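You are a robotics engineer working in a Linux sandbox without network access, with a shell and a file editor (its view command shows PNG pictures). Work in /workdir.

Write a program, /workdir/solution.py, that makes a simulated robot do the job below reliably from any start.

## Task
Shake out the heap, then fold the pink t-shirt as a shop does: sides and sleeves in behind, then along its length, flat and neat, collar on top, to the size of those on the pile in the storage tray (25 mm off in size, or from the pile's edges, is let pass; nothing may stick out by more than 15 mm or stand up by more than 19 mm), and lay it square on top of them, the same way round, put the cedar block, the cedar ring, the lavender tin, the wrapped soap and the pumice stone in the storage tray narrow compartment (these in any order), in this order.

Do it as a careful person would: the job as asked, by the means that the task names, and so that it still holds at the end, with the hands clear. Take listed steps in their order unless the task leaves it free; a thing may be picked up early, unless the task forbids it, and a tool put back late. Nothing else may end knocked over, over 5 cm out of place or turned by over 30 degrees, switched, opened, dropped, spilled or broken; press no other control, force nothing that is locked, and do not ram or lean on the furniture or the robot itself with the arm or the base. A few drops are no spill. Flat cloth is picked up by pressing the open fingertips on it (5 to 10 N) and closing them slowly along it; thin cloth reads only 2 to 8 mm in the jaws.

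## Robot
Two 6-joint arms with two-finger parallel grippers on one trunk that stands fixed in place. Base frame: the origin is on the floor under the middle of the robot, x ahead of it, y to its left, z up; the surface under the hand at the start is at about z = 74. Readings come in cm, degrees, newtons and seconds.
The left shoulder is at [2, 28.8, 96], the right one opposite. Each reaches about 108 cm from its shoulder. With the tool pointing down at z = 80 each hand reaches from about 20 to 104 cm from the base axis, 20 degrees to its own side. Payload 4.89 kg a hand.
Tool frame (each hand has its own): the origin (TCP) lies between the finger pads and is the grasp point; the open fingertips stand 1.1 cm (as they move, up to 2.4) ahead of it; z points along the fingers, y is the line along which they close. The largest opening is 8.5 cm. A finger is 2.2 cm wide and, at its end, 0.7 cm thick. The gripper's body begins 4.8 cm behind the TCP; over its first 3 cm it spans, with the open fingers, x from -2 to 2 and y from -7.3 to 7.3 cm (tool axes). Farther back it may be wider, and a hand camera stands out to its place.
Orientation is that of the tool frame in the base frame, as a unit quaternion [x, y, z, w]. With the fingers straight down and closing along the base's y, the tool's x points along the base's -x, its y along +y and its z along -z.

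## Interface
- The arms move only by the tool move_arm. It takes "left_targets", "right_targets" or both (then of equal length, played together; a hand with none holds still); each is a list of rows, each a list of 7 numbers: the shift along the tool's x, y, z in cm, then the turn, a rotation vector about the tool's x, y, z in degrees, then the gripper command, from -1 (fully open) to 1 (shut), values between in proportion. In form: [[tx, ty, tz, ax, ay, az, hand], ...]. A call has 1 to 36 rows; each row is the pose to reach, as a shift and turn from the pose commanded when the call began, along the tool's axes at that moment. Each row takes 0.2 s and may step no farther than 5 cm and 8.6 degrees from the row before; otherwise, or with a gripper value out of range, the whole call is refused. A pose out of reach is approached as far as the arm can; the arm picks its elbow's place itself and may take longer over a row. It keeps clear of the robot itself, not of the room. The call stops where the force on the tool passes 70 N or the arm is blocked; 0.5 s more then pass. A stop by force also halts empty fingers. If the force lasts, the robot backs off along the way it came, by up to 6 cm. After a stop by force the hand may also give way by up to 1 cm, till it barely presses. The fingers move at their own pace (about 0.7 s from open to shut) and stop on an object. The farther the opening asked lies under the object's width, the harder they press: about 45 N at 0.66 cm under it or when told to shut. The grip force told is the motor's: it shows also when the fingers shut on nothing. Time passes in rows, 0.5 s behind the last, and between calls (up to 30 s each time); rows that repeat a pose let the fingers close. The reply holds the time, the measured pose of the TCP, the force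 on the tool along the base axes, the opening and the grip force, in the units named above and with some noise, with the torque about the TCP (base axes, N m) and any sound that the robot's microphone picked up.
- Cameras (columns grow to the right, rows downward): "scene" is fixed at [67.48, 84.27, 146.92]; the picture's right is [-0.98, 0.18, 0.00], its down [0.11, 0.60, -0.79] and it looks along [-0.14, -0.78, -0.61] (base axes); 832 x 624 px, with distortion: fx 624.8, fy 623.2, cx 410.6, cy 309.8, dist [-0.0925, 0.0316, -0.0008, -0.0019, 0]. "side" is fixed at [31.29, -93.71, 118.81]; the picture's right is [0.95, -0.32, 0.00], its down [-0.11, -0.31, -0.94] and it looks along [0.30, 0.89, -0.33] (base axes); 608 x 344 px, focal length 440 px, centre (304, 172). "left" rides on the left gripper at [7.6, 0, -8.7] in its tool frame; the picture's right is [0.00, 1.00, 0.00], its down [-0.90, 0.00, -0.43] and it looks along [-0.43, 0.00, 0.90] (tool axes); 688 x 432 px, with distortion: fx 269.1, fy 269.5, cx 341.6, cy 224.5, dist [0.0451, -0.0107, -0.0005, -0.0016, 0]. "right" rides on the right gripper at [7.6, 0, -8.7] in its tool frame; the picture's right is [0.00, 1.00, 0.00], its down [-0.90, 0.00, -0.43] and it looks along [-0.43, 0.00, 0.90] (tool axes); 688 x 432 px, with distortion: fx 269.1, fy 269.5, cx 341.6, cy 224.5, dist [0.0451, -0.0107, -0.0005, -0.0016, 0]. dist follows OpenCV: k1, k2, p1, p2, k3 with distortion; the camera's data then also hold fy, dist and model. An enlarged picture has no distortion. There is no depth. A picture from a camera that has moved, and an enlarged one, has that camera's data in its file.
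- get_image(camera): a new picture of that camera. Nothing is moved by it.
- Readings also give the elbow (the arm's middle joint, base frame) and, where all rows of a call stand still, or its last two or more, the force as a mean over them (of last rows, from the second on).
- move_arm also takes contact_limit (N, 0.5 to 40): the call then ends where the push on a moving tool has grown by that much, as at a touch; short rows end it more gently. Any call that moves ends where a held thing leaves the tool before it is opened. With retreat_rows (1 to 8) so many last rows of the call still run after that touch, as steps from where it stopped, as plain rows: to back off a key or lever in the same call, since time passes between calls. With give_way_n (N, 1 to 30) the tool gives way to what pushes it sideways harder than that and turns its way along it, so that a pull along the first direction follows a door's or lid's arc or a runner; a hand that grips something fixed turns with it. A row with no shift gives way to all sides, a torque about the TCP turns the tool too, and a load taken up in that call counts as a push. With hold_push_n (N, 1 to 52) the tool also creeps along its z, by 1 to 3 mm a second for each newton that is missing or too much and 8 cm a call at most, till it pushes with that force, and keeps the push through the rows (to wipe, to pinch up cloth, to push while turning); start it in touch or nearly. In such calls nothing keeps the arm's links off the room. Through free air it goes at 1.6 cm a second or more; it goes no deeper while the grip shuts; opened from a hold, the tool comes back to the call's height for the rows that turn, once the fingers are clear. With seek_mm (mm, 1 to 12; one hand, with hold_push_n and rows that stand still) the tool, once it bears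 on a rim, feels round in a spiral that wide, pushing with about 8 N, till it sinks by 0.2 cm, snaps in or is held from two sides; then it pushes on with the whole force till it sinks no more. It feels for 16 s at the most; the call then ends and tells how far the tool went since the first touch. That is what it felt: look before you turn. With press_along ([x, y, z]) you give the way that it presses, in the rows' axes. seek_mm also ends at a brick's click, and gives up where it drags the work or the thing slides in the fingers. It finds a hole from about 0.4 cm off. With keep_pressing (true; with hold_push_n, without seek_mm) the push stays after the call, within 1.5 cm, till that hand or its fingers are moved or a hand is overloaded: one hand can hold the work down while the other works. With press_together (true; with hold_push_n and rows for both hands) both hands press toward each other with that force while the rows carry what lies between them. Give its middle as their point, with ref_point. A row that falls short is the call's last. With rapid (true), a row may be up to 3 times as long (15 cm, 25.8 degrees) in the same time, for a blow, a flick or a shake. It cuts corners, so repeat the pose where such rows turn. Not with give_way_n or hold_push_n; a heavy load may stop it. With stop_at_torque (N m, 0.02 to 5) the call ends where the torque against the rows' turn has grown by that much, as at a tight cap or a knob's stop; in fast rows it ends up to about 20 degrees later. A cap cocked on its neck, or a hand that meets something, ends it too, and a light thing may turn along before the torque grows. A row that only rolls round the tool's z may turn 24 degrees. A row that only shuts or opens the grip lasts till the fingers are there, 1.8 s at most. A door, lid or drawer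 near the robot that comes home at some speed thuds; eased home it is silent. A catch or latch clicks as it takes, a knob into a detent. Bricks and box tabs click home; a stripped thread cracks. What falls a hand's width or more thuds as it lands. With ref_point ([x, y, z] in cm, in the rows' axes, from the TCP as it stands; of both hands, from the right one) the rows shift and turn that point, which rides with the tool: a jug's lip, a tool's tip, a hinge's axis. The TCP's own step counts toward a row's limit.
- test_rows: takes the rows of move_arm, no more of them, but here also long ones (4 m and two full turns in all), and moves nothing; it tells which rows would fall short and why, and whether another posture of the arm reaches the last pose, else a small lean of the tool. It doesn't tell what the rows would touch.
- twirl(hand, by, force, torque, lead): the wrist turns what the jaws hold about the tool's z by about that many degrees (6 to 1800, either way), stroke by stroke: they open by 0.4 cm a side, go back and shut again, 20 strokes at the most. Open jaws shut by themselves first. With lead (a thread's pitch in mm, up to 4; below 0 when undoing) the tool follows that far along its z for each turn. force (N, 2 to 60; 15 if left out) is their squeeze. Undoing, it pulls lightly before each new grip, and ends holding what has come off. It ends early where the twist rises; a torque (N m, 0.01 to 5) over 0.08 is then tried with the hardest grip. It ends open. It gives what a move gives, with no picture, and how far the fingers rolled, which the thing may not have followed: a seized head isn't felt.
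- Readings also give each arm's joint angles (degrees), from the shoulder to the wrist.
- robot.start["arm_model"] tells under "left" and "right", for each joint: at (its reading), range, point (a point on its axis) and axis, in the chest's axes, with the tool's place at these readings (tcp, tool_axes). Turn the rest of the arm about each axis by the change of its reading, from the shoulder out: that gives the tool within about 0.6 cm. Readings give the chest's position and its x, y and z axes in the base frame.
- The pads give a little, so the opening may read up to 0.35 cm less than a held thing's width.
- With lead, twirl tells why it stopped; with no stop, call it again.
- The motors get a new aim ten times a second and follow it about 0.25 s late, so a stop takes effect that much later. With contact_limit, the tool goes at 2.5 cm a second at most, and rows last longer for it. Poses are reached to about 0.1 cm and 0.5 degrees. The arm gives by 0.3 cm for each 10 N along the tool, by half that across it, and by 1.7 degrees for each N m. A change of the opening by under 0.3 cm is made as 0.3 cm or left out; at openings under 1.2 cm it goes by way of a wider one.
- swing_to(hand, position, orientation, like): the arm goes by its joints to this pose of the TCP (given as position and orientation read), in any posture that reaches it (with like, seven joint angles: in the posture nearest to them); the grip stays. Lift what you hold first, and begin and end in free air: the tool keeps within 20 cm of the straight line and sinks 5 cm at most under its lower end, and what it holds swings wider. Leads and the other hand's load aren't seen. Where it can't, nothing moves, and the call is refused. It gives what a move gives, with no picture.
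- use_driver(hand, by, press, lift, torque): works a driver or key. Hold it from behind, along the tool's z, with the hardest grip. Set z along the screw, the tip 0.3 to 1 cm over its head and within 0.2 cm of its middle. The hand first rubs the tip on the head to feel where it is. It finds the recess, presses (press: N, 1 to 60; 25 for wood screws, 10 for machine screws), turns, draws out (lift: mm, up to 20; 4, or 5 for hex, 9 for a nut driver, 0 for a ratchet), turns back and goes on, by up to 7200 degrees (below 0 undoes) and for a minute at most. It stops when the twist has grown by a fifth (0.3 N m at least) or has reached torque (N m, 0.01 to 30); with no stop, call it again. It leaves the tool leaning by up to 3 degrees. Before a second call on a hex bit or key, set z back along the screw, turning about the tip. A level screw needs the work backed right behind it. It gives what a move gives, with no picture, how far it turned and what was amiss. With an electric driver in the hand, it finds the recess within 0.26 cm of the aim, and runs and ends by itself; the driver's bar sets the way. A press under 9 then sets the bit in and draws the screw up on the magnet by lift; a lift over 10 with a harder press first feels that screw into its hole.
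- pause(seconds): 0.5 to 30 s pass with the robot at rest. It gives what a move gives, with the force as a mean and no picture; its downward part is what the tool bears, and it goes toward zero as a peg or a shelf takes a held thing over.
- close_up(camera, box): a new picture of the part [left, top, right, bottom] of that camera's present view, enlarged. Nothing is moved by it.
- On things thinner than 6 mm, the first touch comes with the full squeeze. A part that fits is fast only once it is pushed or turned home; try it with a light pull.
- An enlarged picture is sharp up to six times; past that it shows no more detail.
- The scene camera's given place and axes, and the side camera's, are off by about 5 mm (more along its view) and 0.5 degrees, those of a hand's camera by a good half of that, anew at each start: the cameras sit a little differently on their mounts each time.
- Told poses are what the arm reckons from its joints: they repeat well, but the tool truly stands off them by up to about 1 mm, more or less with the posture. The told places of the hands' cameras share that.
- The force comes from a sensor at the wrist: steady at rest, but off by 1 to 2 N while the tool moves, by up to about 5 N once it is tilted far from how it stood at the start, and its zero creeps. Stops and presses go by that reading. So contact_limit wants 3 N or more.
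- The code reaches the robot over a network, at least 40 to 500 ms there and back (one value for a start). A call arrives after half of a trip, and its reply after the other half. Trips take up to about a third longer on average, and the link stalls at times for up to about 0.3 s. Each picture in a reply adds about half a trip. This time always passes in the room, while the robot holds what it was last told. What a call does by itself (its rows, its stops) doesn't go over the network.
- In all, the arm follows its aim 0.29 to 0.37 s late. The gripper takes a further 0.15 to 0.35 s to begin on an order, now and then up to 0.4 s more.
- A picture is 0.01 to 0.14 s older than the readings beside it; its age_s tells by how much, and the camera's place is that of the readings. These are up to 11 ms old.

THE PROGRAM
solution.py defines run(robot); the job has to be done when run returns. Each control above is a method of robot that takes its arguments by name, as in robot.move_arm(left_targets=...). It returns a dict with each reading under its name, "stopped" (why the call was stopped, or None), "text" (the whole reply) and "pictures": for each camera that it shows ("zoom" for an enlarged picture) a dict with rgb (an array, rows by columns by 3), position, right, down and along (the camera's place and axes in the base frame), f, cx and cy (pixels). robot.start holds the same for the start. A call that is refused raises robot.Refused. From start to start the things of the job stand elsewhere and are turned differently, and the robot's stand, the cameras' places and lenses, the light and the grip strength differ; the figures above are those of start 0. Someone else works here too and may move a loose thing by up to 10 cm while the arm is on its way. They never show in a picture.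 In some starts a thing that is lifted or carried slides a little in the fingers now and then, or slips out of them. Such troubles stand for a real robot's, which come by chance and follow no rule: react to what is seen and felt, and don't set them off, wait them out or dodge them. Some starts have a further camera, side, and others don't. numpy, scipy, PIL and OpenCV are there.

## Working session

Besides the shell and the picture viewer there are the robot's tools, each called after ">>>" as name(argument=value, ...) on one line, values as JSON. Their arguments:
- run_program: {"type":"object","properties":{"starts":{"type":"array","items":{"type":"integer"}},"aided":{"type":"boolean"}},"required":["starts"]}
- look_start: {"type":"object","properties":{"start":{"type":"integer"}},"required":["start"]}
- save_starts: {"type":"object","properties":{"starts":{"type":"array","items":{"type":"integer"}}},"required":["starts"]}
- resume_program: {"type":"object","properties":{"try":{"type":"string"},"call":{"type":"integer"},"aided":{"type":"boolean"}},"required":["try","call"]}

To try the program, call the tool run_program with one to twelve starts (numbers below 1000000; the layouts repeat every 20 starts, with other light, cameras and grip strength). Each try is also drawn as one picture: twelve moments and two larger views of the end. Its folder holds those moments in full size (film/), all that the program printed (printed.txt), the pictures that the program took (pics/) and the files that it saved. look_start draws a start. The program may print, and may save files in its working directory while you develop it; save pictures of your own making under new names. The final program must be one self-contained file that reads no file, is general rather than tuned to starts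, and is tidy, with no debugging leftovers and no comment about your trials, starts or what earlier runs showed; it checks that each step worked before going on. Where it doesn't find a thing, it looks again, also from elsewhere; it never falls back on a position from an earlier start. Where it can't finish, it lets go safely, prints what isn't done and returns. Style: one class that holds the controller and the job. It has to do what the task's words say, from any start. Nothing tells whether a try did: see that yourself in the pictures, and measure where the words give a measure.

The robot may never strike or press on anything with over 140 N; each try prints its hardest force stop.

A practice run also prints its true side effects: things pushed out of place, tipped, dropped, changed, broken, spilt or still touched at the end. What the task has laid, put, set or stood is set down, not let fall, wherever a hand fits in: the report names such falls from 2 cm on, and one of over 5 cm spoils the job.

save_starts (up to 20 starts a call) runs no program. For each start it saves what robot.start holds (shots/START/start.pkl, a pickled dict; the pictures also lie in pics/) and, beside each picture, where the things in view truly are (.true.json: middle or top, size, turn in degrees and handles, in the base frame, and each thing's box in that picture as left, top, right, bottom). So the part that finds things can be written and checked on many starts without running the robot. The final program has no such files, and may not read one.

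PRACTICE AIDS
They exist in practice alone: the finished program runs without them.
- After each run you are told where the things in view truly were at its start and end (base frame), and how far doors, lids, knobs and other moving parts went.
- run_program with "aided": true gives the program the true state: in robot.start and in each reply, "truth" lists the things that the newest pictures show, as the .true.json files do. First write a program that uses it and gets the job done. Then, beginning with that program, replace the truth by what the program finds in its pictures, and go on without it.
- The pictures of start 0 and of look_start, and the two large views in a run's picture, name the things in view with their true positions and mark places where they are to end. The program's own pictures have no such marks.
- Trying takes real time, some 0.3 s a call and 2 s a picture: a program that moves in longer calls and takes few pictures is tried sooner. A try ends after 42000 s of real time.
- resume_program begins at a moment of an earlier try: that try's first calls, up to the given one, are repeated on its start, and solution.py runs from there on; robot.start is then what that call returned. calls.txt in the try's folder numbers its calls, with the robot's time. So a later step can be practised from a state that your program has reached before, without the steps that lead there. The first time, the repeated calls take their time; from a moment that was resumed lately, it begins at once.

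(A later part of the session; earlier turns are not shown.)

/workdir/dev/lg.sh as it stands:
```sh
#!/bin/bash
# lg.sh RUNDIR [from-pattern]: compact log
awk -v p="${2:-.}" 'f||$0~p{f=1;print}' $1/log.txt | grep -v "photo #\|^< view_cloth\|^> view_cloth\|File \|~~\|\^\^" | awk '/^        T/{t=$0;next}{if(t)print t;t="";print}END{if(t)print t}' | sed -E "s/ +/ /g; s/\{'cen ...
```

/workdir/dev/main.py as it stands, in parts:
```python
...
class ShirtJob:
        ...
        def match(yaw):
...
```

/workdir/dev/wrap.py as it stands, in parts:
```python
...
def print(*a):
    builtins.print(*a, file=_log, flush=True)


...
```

View /workdir/dev/o.png

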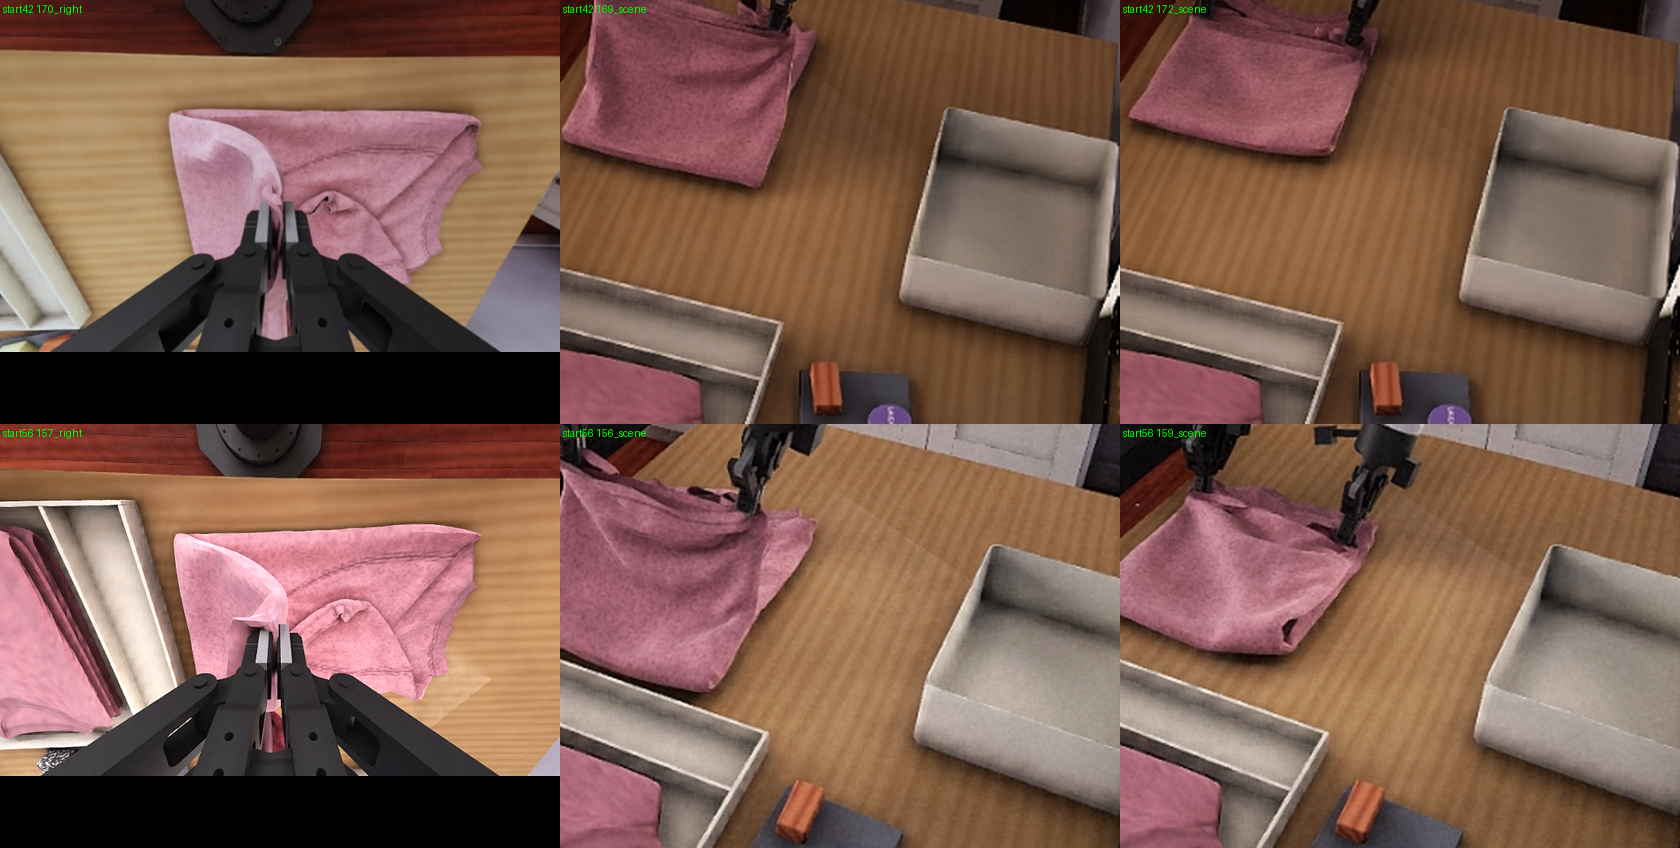

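```bash
cd /workdir; cat > dev/pw.py <<'E'
"""pinch table: python3 dev/pw.py RUNDIRS"""
import sys,re
for d in sys.argv[1:]:
    L=[l for l in open(d+'/log.txt') if re.match(r'   \d+s c|> ',l)]; ctx=''; out=[]; t=0
    for i,l in enumerate(L):
        if l.startswith('> '):
            n=l.split()[1]
            if n not in('pinch','pinch_tip','pinch_line','end_of','release'): ctx=n
            continue
        c=float(re.search(r' c([\d.]+)',l)[1]); w=re.findall(r'w([\d.]+) g(\d+)',l)
        if 'hold_push' in l:
            s=f"{ctx[:9]} {c-t:.1f}s {'/'.join(a for a,b in w)}"
            for m in L[i+1:i+3]:
                if m.startswith('   '):
                    c2=float(re.search(r' c([\d.]+)',m)[1]); w2=re.findall(r'w([\d.]+) g(\d+)',m)
                    s+=(f" +{c2-c:.1f}s " if m is L[i+1] else ' >')+'/'.join(f'{a}g{b}' for a,b in w2)
            out.append(s)
        t=c
    print(d[5:]); print('   '+'\n   '.join(out))
E
python3 dev/pw.py runs/015_start4[129] runs/015_start5[569] runs/013_start7 runs/012_start7
```

```text
015_start41
   take_lowe 4.9s 1.23 +6.5s 0.49g10
   take_lowe 4.5s 1.29 +3.0s 0.45g26
   take_lowe 4.3s 1.23 +2.6s 0.38g42
   grab_tip 3.8s 1.29 +1.8s 0.53g42
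015_start42
   take_lowe 5.8s 1.28 +1.9s 0.48g40
   take_lowe 5.7s 1.28 +5.9s 0.53g6
   take_lowe 6.0s 1.28 +5.9s 0.48g6
   shake_by_ 3.6s 1.24/1.33 +5.7s 0.32g11/0.44g7 >0.32g11/0.36g5
   shake_by_ 4.5s 1.45 +6.0s 0.44g8
   neckline 5.2s 1.48/1.39 +5.7s 0.48g6/0.56g8
   fold_firs 5.2s 1.45/1.45 +5.8s 0.48g9/0.36g40 >0.44g7/0.36g39
   fold_seco 3.4s 1.45/1.48 +5.7s 0.53g5/0.44g12 >0.27g40/0.41g10
   fold_hem 3.3s 1.63/1.68 +5.8s 0.83g6/0.32g40 >7.04g0
   fold_hem 3.5s 1.6 +2.1s 0.56g28 >0.36g32/0.53g27
   lay_on_pi 3.4s 2.04/1.96 +2.4s 0.71g28/0.8g38 >8.07g1
   lay_on_pi 3.6s 1.96 +1.9s 0.77g28 >8.07g0
   lay_on_pi 3.6s 1.92 +1.7s 0.71g26 >0.53g40/0.71g35
015_start49
   take_lowe 6.0s 1.28 +6.2s 0.6g7
   take_lowe 4.0s 1.24 +2.1s 0.4g32
   take_lowe 5.3s 1.28 +6.2s 0.6g14
   shake_by_ 3.6s 1.28/1.36 +5.9s 0.48g3/0.48g8 >0.32g32/0.44g7
   shake_by_ 4.4s 1.44 +6.1s 0.4g11
   neckline 5.7s 1.48/1.4 +5.9s 0.36g32/0.44g8
   neckline 4.7s 1.4/1.44 +5.8s 0.4g32/0.68g15
015_start55
   take_lowe 5.7s 1.31 +5.9s 0.48g11
   take_lowe 4.1s 1.31 +5.9s 0.38g9
   take_lowe 4.9s 1.28 +1.9s 0.38g43
   shake_by_ 3.7s 1.31/1.28 +1.9s 0.38g43/0.26g43 >0.32g42/0.26g43
   shake_by_ 5.6s 1.44 +2.5s 0.38g43
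   grab_tip 3.3s 1.25 +5.7s 0.48g9
015_start56
   take_lowe 6.8s 1.31 +6.6s 0.43g8
   take_lowe 4.5s 1.28 +6.6s 0.68g11
   take_lowe 6.3s 1.31 +6.7s 0.4g10
   shake_by_ 5.9s 1.31/1.37 +6.0s 0.4g5/0.43g4 >0.23g40/0.29g40
   shake_by_ 6.0s 1.51 +6.5s 0.43g10
   fold_firs 4.0s 1.48/1.57 +2.7s 0.36g40/0.36g40 >0.36g39/0.36g40
   fold_seco 3.6s 1.48/1.28 +6.0s 0.29g40/0.32g12 >0.29g40/0.29g9
   fold_hem 3.6s 1.67/1.67 +1.8s 0.32g40/0.32g40 >7.27g1/6.97g0
   fold_hem 3.6s 1.67/1.67 +5.9s 0.49g7/0.43g24 >8.57g19
   fold_hem 4.1s 1.64 +2.5s 0.29g40 >0.4g4/0.29g40
   lay_on_pi 3.6s 2.0/2.0 +3.0s 0.68g29/0.76g24 >8.08g0/8.05g0
   lay_on_pi 3.7s 1.96/2.0 +5.9s 0.72g21/0.59g23 >8.05g0/8.08g1
   lay_on_pi 3.5s 2.0/1.96 +2.2s 0.68g23/0.65g22 >0.52g40/0.52g40
015_start59
   take_lowe 4.6s 1.15 +2.3s 0.43g39
   take_lowe 4.9s 1.24 +2.3s 0.43g38
   take_lowe 5.4s 1.15 +2.7s 0.43g39
   shake_by_ 4.1s 1.24/1.21 +5.9s 0.68g16/0.32g5 >0.59g13/0.29g6
   shake_by_ 5.2s 1.31 +2.5s 0.43g39
   grab_tip 4.7s 1.21 +5.9s 0.59g16
013_start7
   hang 6.7s 0.4/0.43 +3.1s 0.4g33/0.43g33 >0.4g33/0.43g33
   fit_part 8.3s 0.4/0.43 +4.8s 0.4g33/0.43g7
   fit_part 8.3s 0.72/0.52 +5.2s 0.65g11/0.43g4
   lay_on_pi 4.5s 0.88/1.04 +7.7s 0.79g32/0.92g26 >0.79g31/0.95g25
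012_start7
   hang 9.4s 0.56/0.49 +3.3s 0.49g3/0.43g5 >0.49g4/0.43g5
   fold_near 8.8s 0.4/0.43 +3.3s 0.4g6/0.4g8 >0.4g5/0.4g8
   lay_on_pi 9.1s 0.68/0.43 +1.8s 7.04g0 >0.65g8
   lay_on_pi 8.1s 0.65 +7.9s 0.43g33/0.65g7 >0.36g32/0.65g8
```

```bash
cd /workdir; for s in 55 59 42; do echo == $s; dev/lg.sh runs/015_start$s "> shake_by_sh" | awk '/> match_flat/{exit}1' | cut -c1-200; done; P=runs/015_start55/pics; Q=runs/015_start59/pics; R=runs/015_start42/pics; ls $P | grep png | tr '\n' ' ' | cut -c560-800
```

```text
== 55
> shake_by_shoulders ([94.7 2.1 125.6] <(350, 381)> <(350, 381, 2)>) 
> pinch ({left:[72.8 61.0 74.0 25.6 7.2 3.5] right:[45.8 42.0 74.0 45.6 4.2 4.3]} 5.2) 
 5014s c141.2 #78 n13 | l [72.8 60.9 74.2 25.8 7.2 3.3] F[-0.6 -0.1 1.6] w5.25 g0 | r [45.8 41.9 74.1 45.4 4.3 4.3] F[-0.1 0.5 0.6] w5.15 g0 
 T ([44.5 20.4 76.0] [81.4 -7.1 75.0] [36.5 23.3 74.5] [76.0 61.2 74.6] [57.0 55.2 74.2]) top_z: 77.0, lies_open: 0.55}
 5173s c144.9 #79 n13 {hold_push_n:9} | l [72.9 61.0 74.5 25.7 7.2 3.4] F[-0.2 -2.4 8.1] w1.31 g3 | r [45.9 42.1 74.3 45.6 4.5 4.3] F[1.1 -1.7 8.7] w1.28 g1 
 T ([44.3 21.8 76.1] [79.4 -7.7 75.0] [36.4 24.3 74.4] [75.5 62.0 75.3] [56.4 56.2 74.9]) top_z: 77.0, lies_open: 0.54}
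 5315s c146.8 #80 n1 | l [72.8 61.1 74.4 25.7 7.0 3.7] F[-2.3 0.4 7.6] w0.38 g43 | r [45.9 42.2 74.3 45.8 4.5 4.4] F[0.2 -0.4 7.9] w0.26 g43 
 T ([44.1 22.1 76.1] [78.8 -7.6 75.0] [36.3 24.6 74.4] [75.4 62.1 75.5] [56.4 56.1 74.9]) top_z: 77.0, lies_open: 0.54}
 5668s c153.2 #81 n26 | l [69.4 8.2 149.7 25.1 44.4 -13.7] e0.5 F[-2.7 -0.7 -0.4] w0.32 g42 | r [39.7 -6.0 149.6 25.1 19.9 12.4] e0.6 F[-0.1 0.8 -0.2] w0.26 g43 
 T ([75.0 1.5 101.3] [46.1 -9.6 87.6] [31.4 -3.3 133.6] [71.0 10.1 151.3] [53.4 3.5 148.7]) top_z: 152.4, lies_open: 0.14}
 5829s c156.8 #83 n13 | l [63.5 38.4 110.9 24.6 0.3 -0.2] F[0.0 -0.6 -0.5] w0.32 g43 | r [33.0 24.2 111.0 25.0 0.0 -0.1] F[0.2 0.0 -0.1] w0.26 g42 
 T ([74.6 27.9 75.5] [44.1 -6.2 75.7] [30.8 27.4 95.5] [65.8 39.9 111.3] [47.1 34.4 110.4]) top_z: 113.2, lies_open: 0.38}
 5974s c160.9 #85 n11 | l [61.9 45.2 104.0 25.0 -0.0 0.1] F[0.2 -0.1 -0.4] w0.32 g43 | r [68.4 11.7 111.5 89.9 6.8 4.0] F[-0.3 0.1 0.7] w8.51 g0 
 T ([74.6 28.0 75.5] [39.9 1.5 75.7] [36.0 26.6 76.6] [64.3 46.6 104.4] [55.8 43.8 90.8]) top_z: 106.3, lies_open: 0.33}
> pinch ({right:[71.2 28.0 74.0 115.0 -15.2 32.6]} 6.0 0.280) 
 6054s c163.8 #88 n9 | r [71.3 28.3 74.4 115.1 -15.3 32.7] e0.5 F[-1.1 1.3 5.2] w6.08 g1 
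 T ([74.5 28.1 75.4] [39.9 1.5 75.7] [36.0 26.6 76.6] [64.3 46.6 104.5] [55.7 43.8 90.8]) top_z: 106.3, lies_open: 0.33}
 6202s c169.4 #90 n13 {hold_push_n:9} | r [71.1 28.1 74.8 114.8 -15.1 32.9] F[-2.4 1.5 12.2] w1.44 g1 
 T ([72.2 27.1 75.3] [40.7 1.7 75.8] [36.0 26.6 76.6] [64.2 46.6 104.5] [55.7 43.8 90.8]) top_z: 106.3, lies_open: 0.33}
 6283s c171.9 #92 n1 | r [71.2 28.1 74.8 114.9 -15.1 33.1] F[-3.6 1.4 12.0] w0.38 g43 
 T ([71.9 27.0 75.3] [41.1 1.7 75.8] [36.0 26.5 76.6] [64.2 46.6 104.5] [55.7 43.8 90.8]) top_z: 106.3, lies_open: 0.33}
> lay_flat () {left_yaw:0.000}
 6519s c177.1 #94 n20 | l [81.7 54.2 142.0 -0.1 36.6 12.2] F[-1.8 -11.8 -0.5] w0.32 g42 | r [81.3 -0.9 141.5 90.5 49.5 17.9] e0.8 F[1.0 11.1 0.1] w0.35 g43 
 T ([80.6 -2.0 142.2] [81.5 -4.5 99.5] [77.1 49.5 88.9] [83.8 54.3 144.0] [80.6 57.6 126.4]) top_z: 145.1, lies_open: 0.12}
> stretch (8) 
 6576s c178.6 #96 n8 {contact_limit:3.5} stopped in row 3 (right hand): the force on the tool changed by as muc | l [81.8 54.3 142.1 -0.1 36.7 11.8] e3.9 F[-2.0 -12.3 -0.3] w0.32 g43 | r [81.3 -1.2 14
 T ([80.5 -2.2 142.3] [80.6 -4.5 99.6] [77.2 49.3 88.9] [83.8 54.5 144.0] [80.3 57.7 126.4]) top_z: 145.2, lies_open: 0.12}
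< stretch 54.5 
 6816s c185.2 #98 n28 | l [33.3 54.6 75.4 0.7 -0.0 0.5] e0.9 F[1.3 -11.1 0.8] w0.32 g42 | r [34.0 -0.8 75.5 89.2 0.5 0.2] e0.5 F[0.0 11.1 0.1] w0.35 g43 
 T ([34.0 -1.6 76.8] [73.7 -3.4 74.2] [77.3 51.3 74.1] [35.9 55.0 75.9] [45.0 59.5 74.8]) top_z: 79.4, lies_open: 0.76}
> release ({left:1 right:-1}) 
 6896s c188.4 #100 n6 | l [33.3 54.6 92.0 0.9 0.1 0.7] F[0.0 0.5 -0.8] w4.03 g0 | r [33.7 -1.1 91.8 89.0 0.1 -0.9] F[-0.2 -0.1 -0.5] w4.03 g0 
 T ([36.1 12.0 76.4] [68.2 -3.1 74.2] [77.3 51.3 74.1] [36.1 55.3 76.0] [45.2 59.7 74.5]) top_z: 79.8, lies_open: 0.72}
 6902s c190.5 #101 n7 | l [58.6 46.8 116.7 -90.2 -0.1 -0.2] F[-0.3 0.2 -0.5] w8.51 g0 | r [58.5 8.2 116.7 89.8 -0.1 -0.2] F[-0.2 0.3 -0.5] w8.51 g0 
== 59
> shake_by_shoulders ([88.0 -16.9 123.3] <(352, 373)> <(352, 373, 2)>) 
> pinch ({left:[68.2 43.0 74.0 23.3 7.3 3.2] right:[40.8 24.7 74.0 43.3 -8.7 -8.2]} 5.2) 
 4829s c144.0 #78 n13 | l [68.0 42.9 74.1 23.4 7.0 3.2] F[0.3 0.3 2.2] w5.17 g0 | r [40.7 24.7 74.1 43.5 -8.5 -8.3] F[-0.4 -0.1 -0.1] w5.2 g0 
 T ([76.1 -23.7 74.2] [43.8 -1.9 75.5] [67.6 44.9 75.2] [31.0 6.0 74.9] [52.7 37.3 74.2]) top_z: 78.4, lies_open: 0.48}
 5011s c148.1 #79 n13 {hold_push_n:9} | l [68.4 42.9 74.4 23.3 7.9 2.7] F[0.1 -1.9 6.4] w1.24 g4 | r [40.8 24.7 74.3 43.3 -8.6 -8.1] F[1.8 -2.2 9.7] w1.21 g2 
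 T ([75.3 -24.0 74.2] [43.7 -1.2 75.5] [68.5 43.4 75.3] [31.0 7.2 74.9] [52.6 37.4 74.7]) top_z: 78.3, lies_open: 0.47}
 5323s c154.0 #80 n1 | l [68.4 42.9 74.4 23.1 7.8 3.1] F[-0.8 -0.2 7.3] w0.68 g16 | r [40.8 24.6 74.3 43.3 -8.7 -8.3] F[1.2 -0.9 7.2] w0.32 g5 
 T ([74.4 -24.3 74.2] [43.6 -0.9 75.5] [68.6 43.2 75.3] [31.0 7.8 74.8] [52.6 37.2 74.9]) top_z: 78.3, lies_open: 0.47}
 5669s c160.3 #81 n25 | l [64.7 -8.9 149.6 25.5 44.8 -26.6] e0.6 F[0.3 1.3 -0.3] w0.59 g13 | r [33.6 -23.2 149.5 25.0 11.5 2.3] e0.5 F[1.8 0.6 -1.2] w0.29 g6 
 T ([34.7 -24.0 87.2] [66.2 -15.7 99.1] [64.4 -8.2 150.2] [26.9 -22.1 132.1] [48.1 -13.3 150.6]) top_z: 153.9, lies_open: 0.12}
 5833s c164.3 #83 n13 | l [58.0 21.3 110.9 25.0 0.2 -0.5] F[-0.3 -0.8 -1.1] w0.52 g39 | r [27.6 7.1 110.9 25.0 0.1 0.1] F[1.1 0.0 -0.5] w0.29 g6 
 T ([35.2 -22.2 74.6] [61.7 7.5 74.2] [58.3 21.6 111.8] [21.7 8.4 94.0] [42.2 16.5 112.6]) top_z: 116.2, lies_open: 0.33}
 5991s c168.7 #85 n11 | l [56.4 28.2 104.0 25.0 -0.4 0.0] F[0.3 -1.1 -0.3] w0.52 g38 | r [65.0 -3.9 110.9 89.8 0.0 0.0] F[0.1 0.0 0.5] w8.51 g0 
 T ([31.0 -16.6 74.4] [62.9 7.4 74.2] [56.6 28.5 104.9] [35.1 8.6 76.1] [50.5 26.9 93.1]) top_z: 106.6, lies_open: 0.31}
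> pinch ({right:[61.2 7.0 74.0 115.0 0.0 0.0]} 6.0 0.280) 
 6108s c172.3 #88 n9 | r [61.3 6.9 73.9 114.9 0.2 -0.1] F[0.7 0.4 0.4] w5.99 g0 
 T ([31.0 -16.6 74.4] [62.9 7.4 74.2] [56.6 28.5 104.9] [35.1 8.6 76.1] [50.6 26.9 93.1]) top_z: 106.6, lies_open: 0.31}
 6290s c177.5 #90 n13 {hold_push_n:9} | r [61.3 7.0 74.1 114.9 -0.1 -0.1] e0.5 F[0.2 -0.7 8.0] w1.31 g2 
 T ([31.5 -16.7 74.4] [61.4 6.7 74.1] [56.6 28.5 104.9] [35.1 8.6 76.1] [50.5 26.8 93.1]) top_z: 106.6, lies_open: 0.31}
 6443s c180.0 #92 n1 | r [61.2 7.0 74.1 115.1 0.1 0.2] F[0.0 -0.6 8.3] w0.43 g39 
 T ([31.8 -16.7 74.4] [61.4 6.8 74.1] [56.6 28.5 104.9] [35.1 8.6 76.1] [50.5 26.8 93.2]) top_z: 106.6, lies_open: 0.3}
> lay_flat () {left_yaw:0.000}
 6775s c185.7 #94 n20 | l [76.1 37.0 142.1 0.2 29.9 3.4] e0.5 F[0.9 -7.9 -0.7] w0.56 g38 | r [76.2 -18.1 141.8 90.3 34.0 5.2] e0.6 F[0.5 8.2 0.4] w0.43 g39 
 T ([75.7 -22.9 102.0] [76.4 -18.4 141.8] [76.0 37.1 143.1] [71.9 31.0 92.7] [73.4 40.6 129.2]) top_z: 144.6, lies_open: 0.12}
> stretch (8) 
 6842s c187.6 #96 n8 {contact_limit:3.5} stopped in row 4 (right hand): the force on the tool changed by as muc | l [76.1 37.5 142.1 0.1 29.8 2.8] e3.5 F[1.7 -9.3 0.0] w0.56 g39 | r [76.2 -18.5 141.8 
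 T ([75.9 -22.8 102.0] [76.3 -18.8 141.8] [76.1 37.6 143.1] [72.2 31.0 92.7] [73.5 40.9 129.1]) top_z: 144.6, lies_open: 0.11}
< stretch 54.9 
 7150s c194.5 #98 n28 | l [28.1 38.3 75.4 0.7 -14.8 -5.7] e1.3 F[1.8 -12.3 1.1] w0.59 g39 | r [28.3 -18.4 75.6 89.4 0.4 -0.2] e0.5 F[-0.2 12.0 -0.1] w0.4 g39 
 T ([67.0 -19.6 74.2] [28.4 -18.8 75.4] [28.8 38.5 76.1] [68.3 32.1 74.7] [35.1 42.5 74.2]) top_z: 78.5, lies_open: 0.74}
> release ({left:1 right:-1}) 
 7272s c198.7 #100 n7 | l [29.3 38.8 92.0 0.3 -14.8 0.4] F[0.0 -0.1 0.3] w3.96 g0 | r [28.0 -18.6 91.8 89.4 -0.0 -0.6] F[0.1 0.2 -0.1] w4.0 g0 
 T ([48.7 -17.5 74.2] [30.9 11.4 75.5] [28.1 40.4 76.3] [68.5 32.2 74.7] [35.2 42.8 74.2]) top_z: 79.5, lies_open: 0.57}
 7278s c201.2 #101 n8 | l [53.1 28.9 116.7 -90.0 -0.2 -0.1] F[0.4 -0.1 -0.2] w8.51 g0 | r [53.1 -9.9 116.7 90.1 -0.3 -0.0] F[0.0 0.4 -0.2] w8.51 g0 
== 42
> shake_by_shoulders ([93.2 -11.7 134.3] <(352, 390)> <(352, 390, 2)>) 
> pinch ({left:[62.5 43.5 74.0 34.3 6.6 4.5] right:[39.0 20.3 74.0 54.3 -7.0 -9.7]} 5.2) 
 4834s c143.4 #78 n14 | l [62.4 43.3 74.0 34.5 6.3 4.2] F[0.2 0.3 0.1] w5.24 g0 | r [39.1 20.3 74.1 54.3 -7.0 -9.7] F[-0.8 0.1 1.0] w5.2 g0 
 4967s c147.0 #79 n13 {hold_push_n:9} | l [62.6 43.4 74.2 34.3 7.1 4.0] F[-0.7 -2.1 8.2] w1.24 g1 | r [39.1 20.2 74.3 54.2 -6.3 -9.7] F[2.3 0.3 8.5] w1.33 g2 
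 T ([81.0 -24.1 74.9] [44.9 6.6 75.6] [81.5 49.1 74.1] [32.3 0.5 74.5] [47.7 35.4 74.2]) top_z: 77.9, lies_open: 0.56}
 5185s c152.7 #80 n1 | l [62.6 43.5 74.2 34.0 7.0 4.4] F[-0.8 -1.7 8.0] w0.32 g11 | r [39.0 20.2 74.3 54.2 -6.5 -9.7] F[0.9 -0.2 8.2] w0.44 g7 
 T ([80.3 -24.3 74.8] [44.7 6.8 75.6] [81.1 49.5 74.1] [32.1 0.9 74.5] [47.7 35.4 74.4]) top_z: 77.9, lies_open: 0.56}
 5477s c159.0 #81 n25 | l [70.1 -8.4 149.5 25.1 50.7 -28.1] e0.6 F[0.9 0.2 -0.4] w0.32 g11 | r [39.6 -22.5 149.7 25.1 15.8 2.9] e0.5 F[0.7 1.1 -1.0] w0.36 g5 
 T ([43.3 -23.5 87.5] [70.7 -14.2 88.3] [64.9 -3.1 133.3] [37.2 -17.5 132.1] [54.0 -12.8 150.3]) top_z: 153.2, lies_open: 0.1}
 5664s c162.5 #83 n13 | l [63.5 21.9 110.9 25.1 0.3 -0.3] F[0.1 -0.6 0.0] w0.27 g10 | r [32.9 7.6 110.9 25.0 -0.1 -0.2] F[0.4 -0.2 0.0] w0.36 g5 
 T ([35.9 -23.1 75.7] [73.2 -6.9 75.4] [61.6 27.8 94.5] [31.6 11.3 93.8] [47.2 17.6 112.0]) top_z: 115.2, lies_open: 0.42}
 5815s c166.5 #85 n11 | l [61.8 28.8 104.1 25.1 0.1 0.1] F[0.6 -1.0 -1.3] w0.27 g10 | r [70.4 -3.4 110.8 89.7 -0.1 0.2] F[-0.4 0.1 -0.4] w8.52 g0 
 T ([32.5 -15.2 75.9] [73.2 -6.9 75.4] [60.9 37.1 88.2] [39.3 18.5 74.2] [59.6 28.9 91.6]) top_z: 106.7, lies_open: 0.39}
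> pinch ({right:[70.2 -5.2 74.0 115.0 0.0 0.0]} 6.0 0.280) 
 5912s c169.5 #88 n9 | r [70.5 -5.3 74.0 115.2 0.3 -0.0] F[-0.5 0.1 0.5] w6.04 g0 
 T ([32.5 -15.2 75.9] [73.3 -6.8 75.4] [60.6 36.5 88.0] [39.3 18.5 74.2] [59.7 28.8 91.7]) top_z: 106.7, lies_open: 0.39}
 6025s c174.0 #90 n13 {hold_push_n:9} | r [70.2 -5.3 74.3 115.1 0.2 -0.1] F[-0.2 -0.4 5.0] w1.45 g0 
 T ([33.0 -15.3 75.9] [71.6 -6.9 76.4] [60.6 36.6 88.1] [39.3 18.5 74.2] [59.6 28.8 91.7]) top_z: 106.7, lies_open: 0.38}
 6193s c180.0 #92 n1 | r [70.3 -5.3 74.2 115.1 0.1 -0.3] F[0.4 0.1 5.3] w0.44 g8 
 T ([33.2 -15.4 75.9] [71.3 -7.0 76.5] [60.6 36.6 88.1] [39.3 18.5 74.2] [59.6 28.8 91.7]) top_z: 106.7, lies_open: 0.38}
> lay_flat () {left_yaw:0.000}
 6328s c185.1 #94 n19 | l [81.6 39.2 142.0 0.0 37.1 5.2] F[-0.1 0.7 -1.9] w0.27 g10 | r [81.6 -17.0 141.5 89.9 42.7 6.7] e0.5 F[-0.6 0.7 -2.2] w0.41 g6 
 T ([81.5 -18.7 97.6] [80.2 -19.2 143.1] [84.9 35.5 126.5] [77.5 35.9 90.6] [79.6 43.1 128.1]) top_z: 144.6, lies_open: 0.15}
> stretch (8) 
 6447s c187.5 #96 n8 {contact_limit:3.5} stopped in row 8 (left hand): the force on the tool changed by as much | l [81.6 42.1 141.9 -0.1 37.1 5.1] e1.1 F[0.6 -1.8 -1.5] w0.27 g10 | r [81.6 -19.8 141.
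 T ([81.2 -18.3 98.2] [80.1 -22.0 143.2] [84.6 33.0 128.7] [78.1 35.5 90.9] [79.5 45.3 127.9]) top_z: 144.6, lies_open: 0.12}
< stretch 60.9 
 6642s c194.1 #98 n28 | l [33.3 41.8 75.6 0.1 -4.2 -1.7] F[0.6 -2.0 -0.4] w0.27 g9 | r [33.6 -19.2 75.5 89.9 0.4 -0.1] F[0.3 1.7 -0.1] w0.41 g6 
 T ([75.6 -16.3 74.2] [33.7 -21.1 77.9] [48.0 33.6 74.7] [78.7 37.2 74.1] [42.7 46.6 74.2]) top_z: 79.1, lies_open: 0.78}
> release ({left:1 right:-1}) 
 6714s c196.8 #100 n6 | l [33.7 42.1 91.9 0.2 -3.7 -0.4] F[-0.3 -0.9 -0.8] w4.0 g0 | r [33.6 -19.2 92.0 89.9 0.5 -0.0] F[-0.1 0.2 0.0] w4.0 g0 
 T ([75.2 -16.2 74.2] [35.2 -20.4 75.9] [48.1 33.6 74.6] [78.7 37.2 74.1] [42.7 46.7 74.2]) top_z: 78.9, lies_open: 0.8}
 6720s c199.0 #101 n7 | l [58.6 31.5 116.6 -90.0 -0.3 0.2] F[0.3 -0.8 -0.7] w8.52 g0 | r [58.7 -7.1 116.6 89.9 -0.2 0.1] F[-0.6 0.1 0.2] w8.52 g0 
png 088_right.png 089_scene.png 096_scene.png 098_scene.png 100_scene.png 101_right.png 103_scene.png 105_scene.png 107_scene.png 109_scene.png 111_scene.png 113_scene.png 116_left.png 117_right.png 118_scene.png 
```

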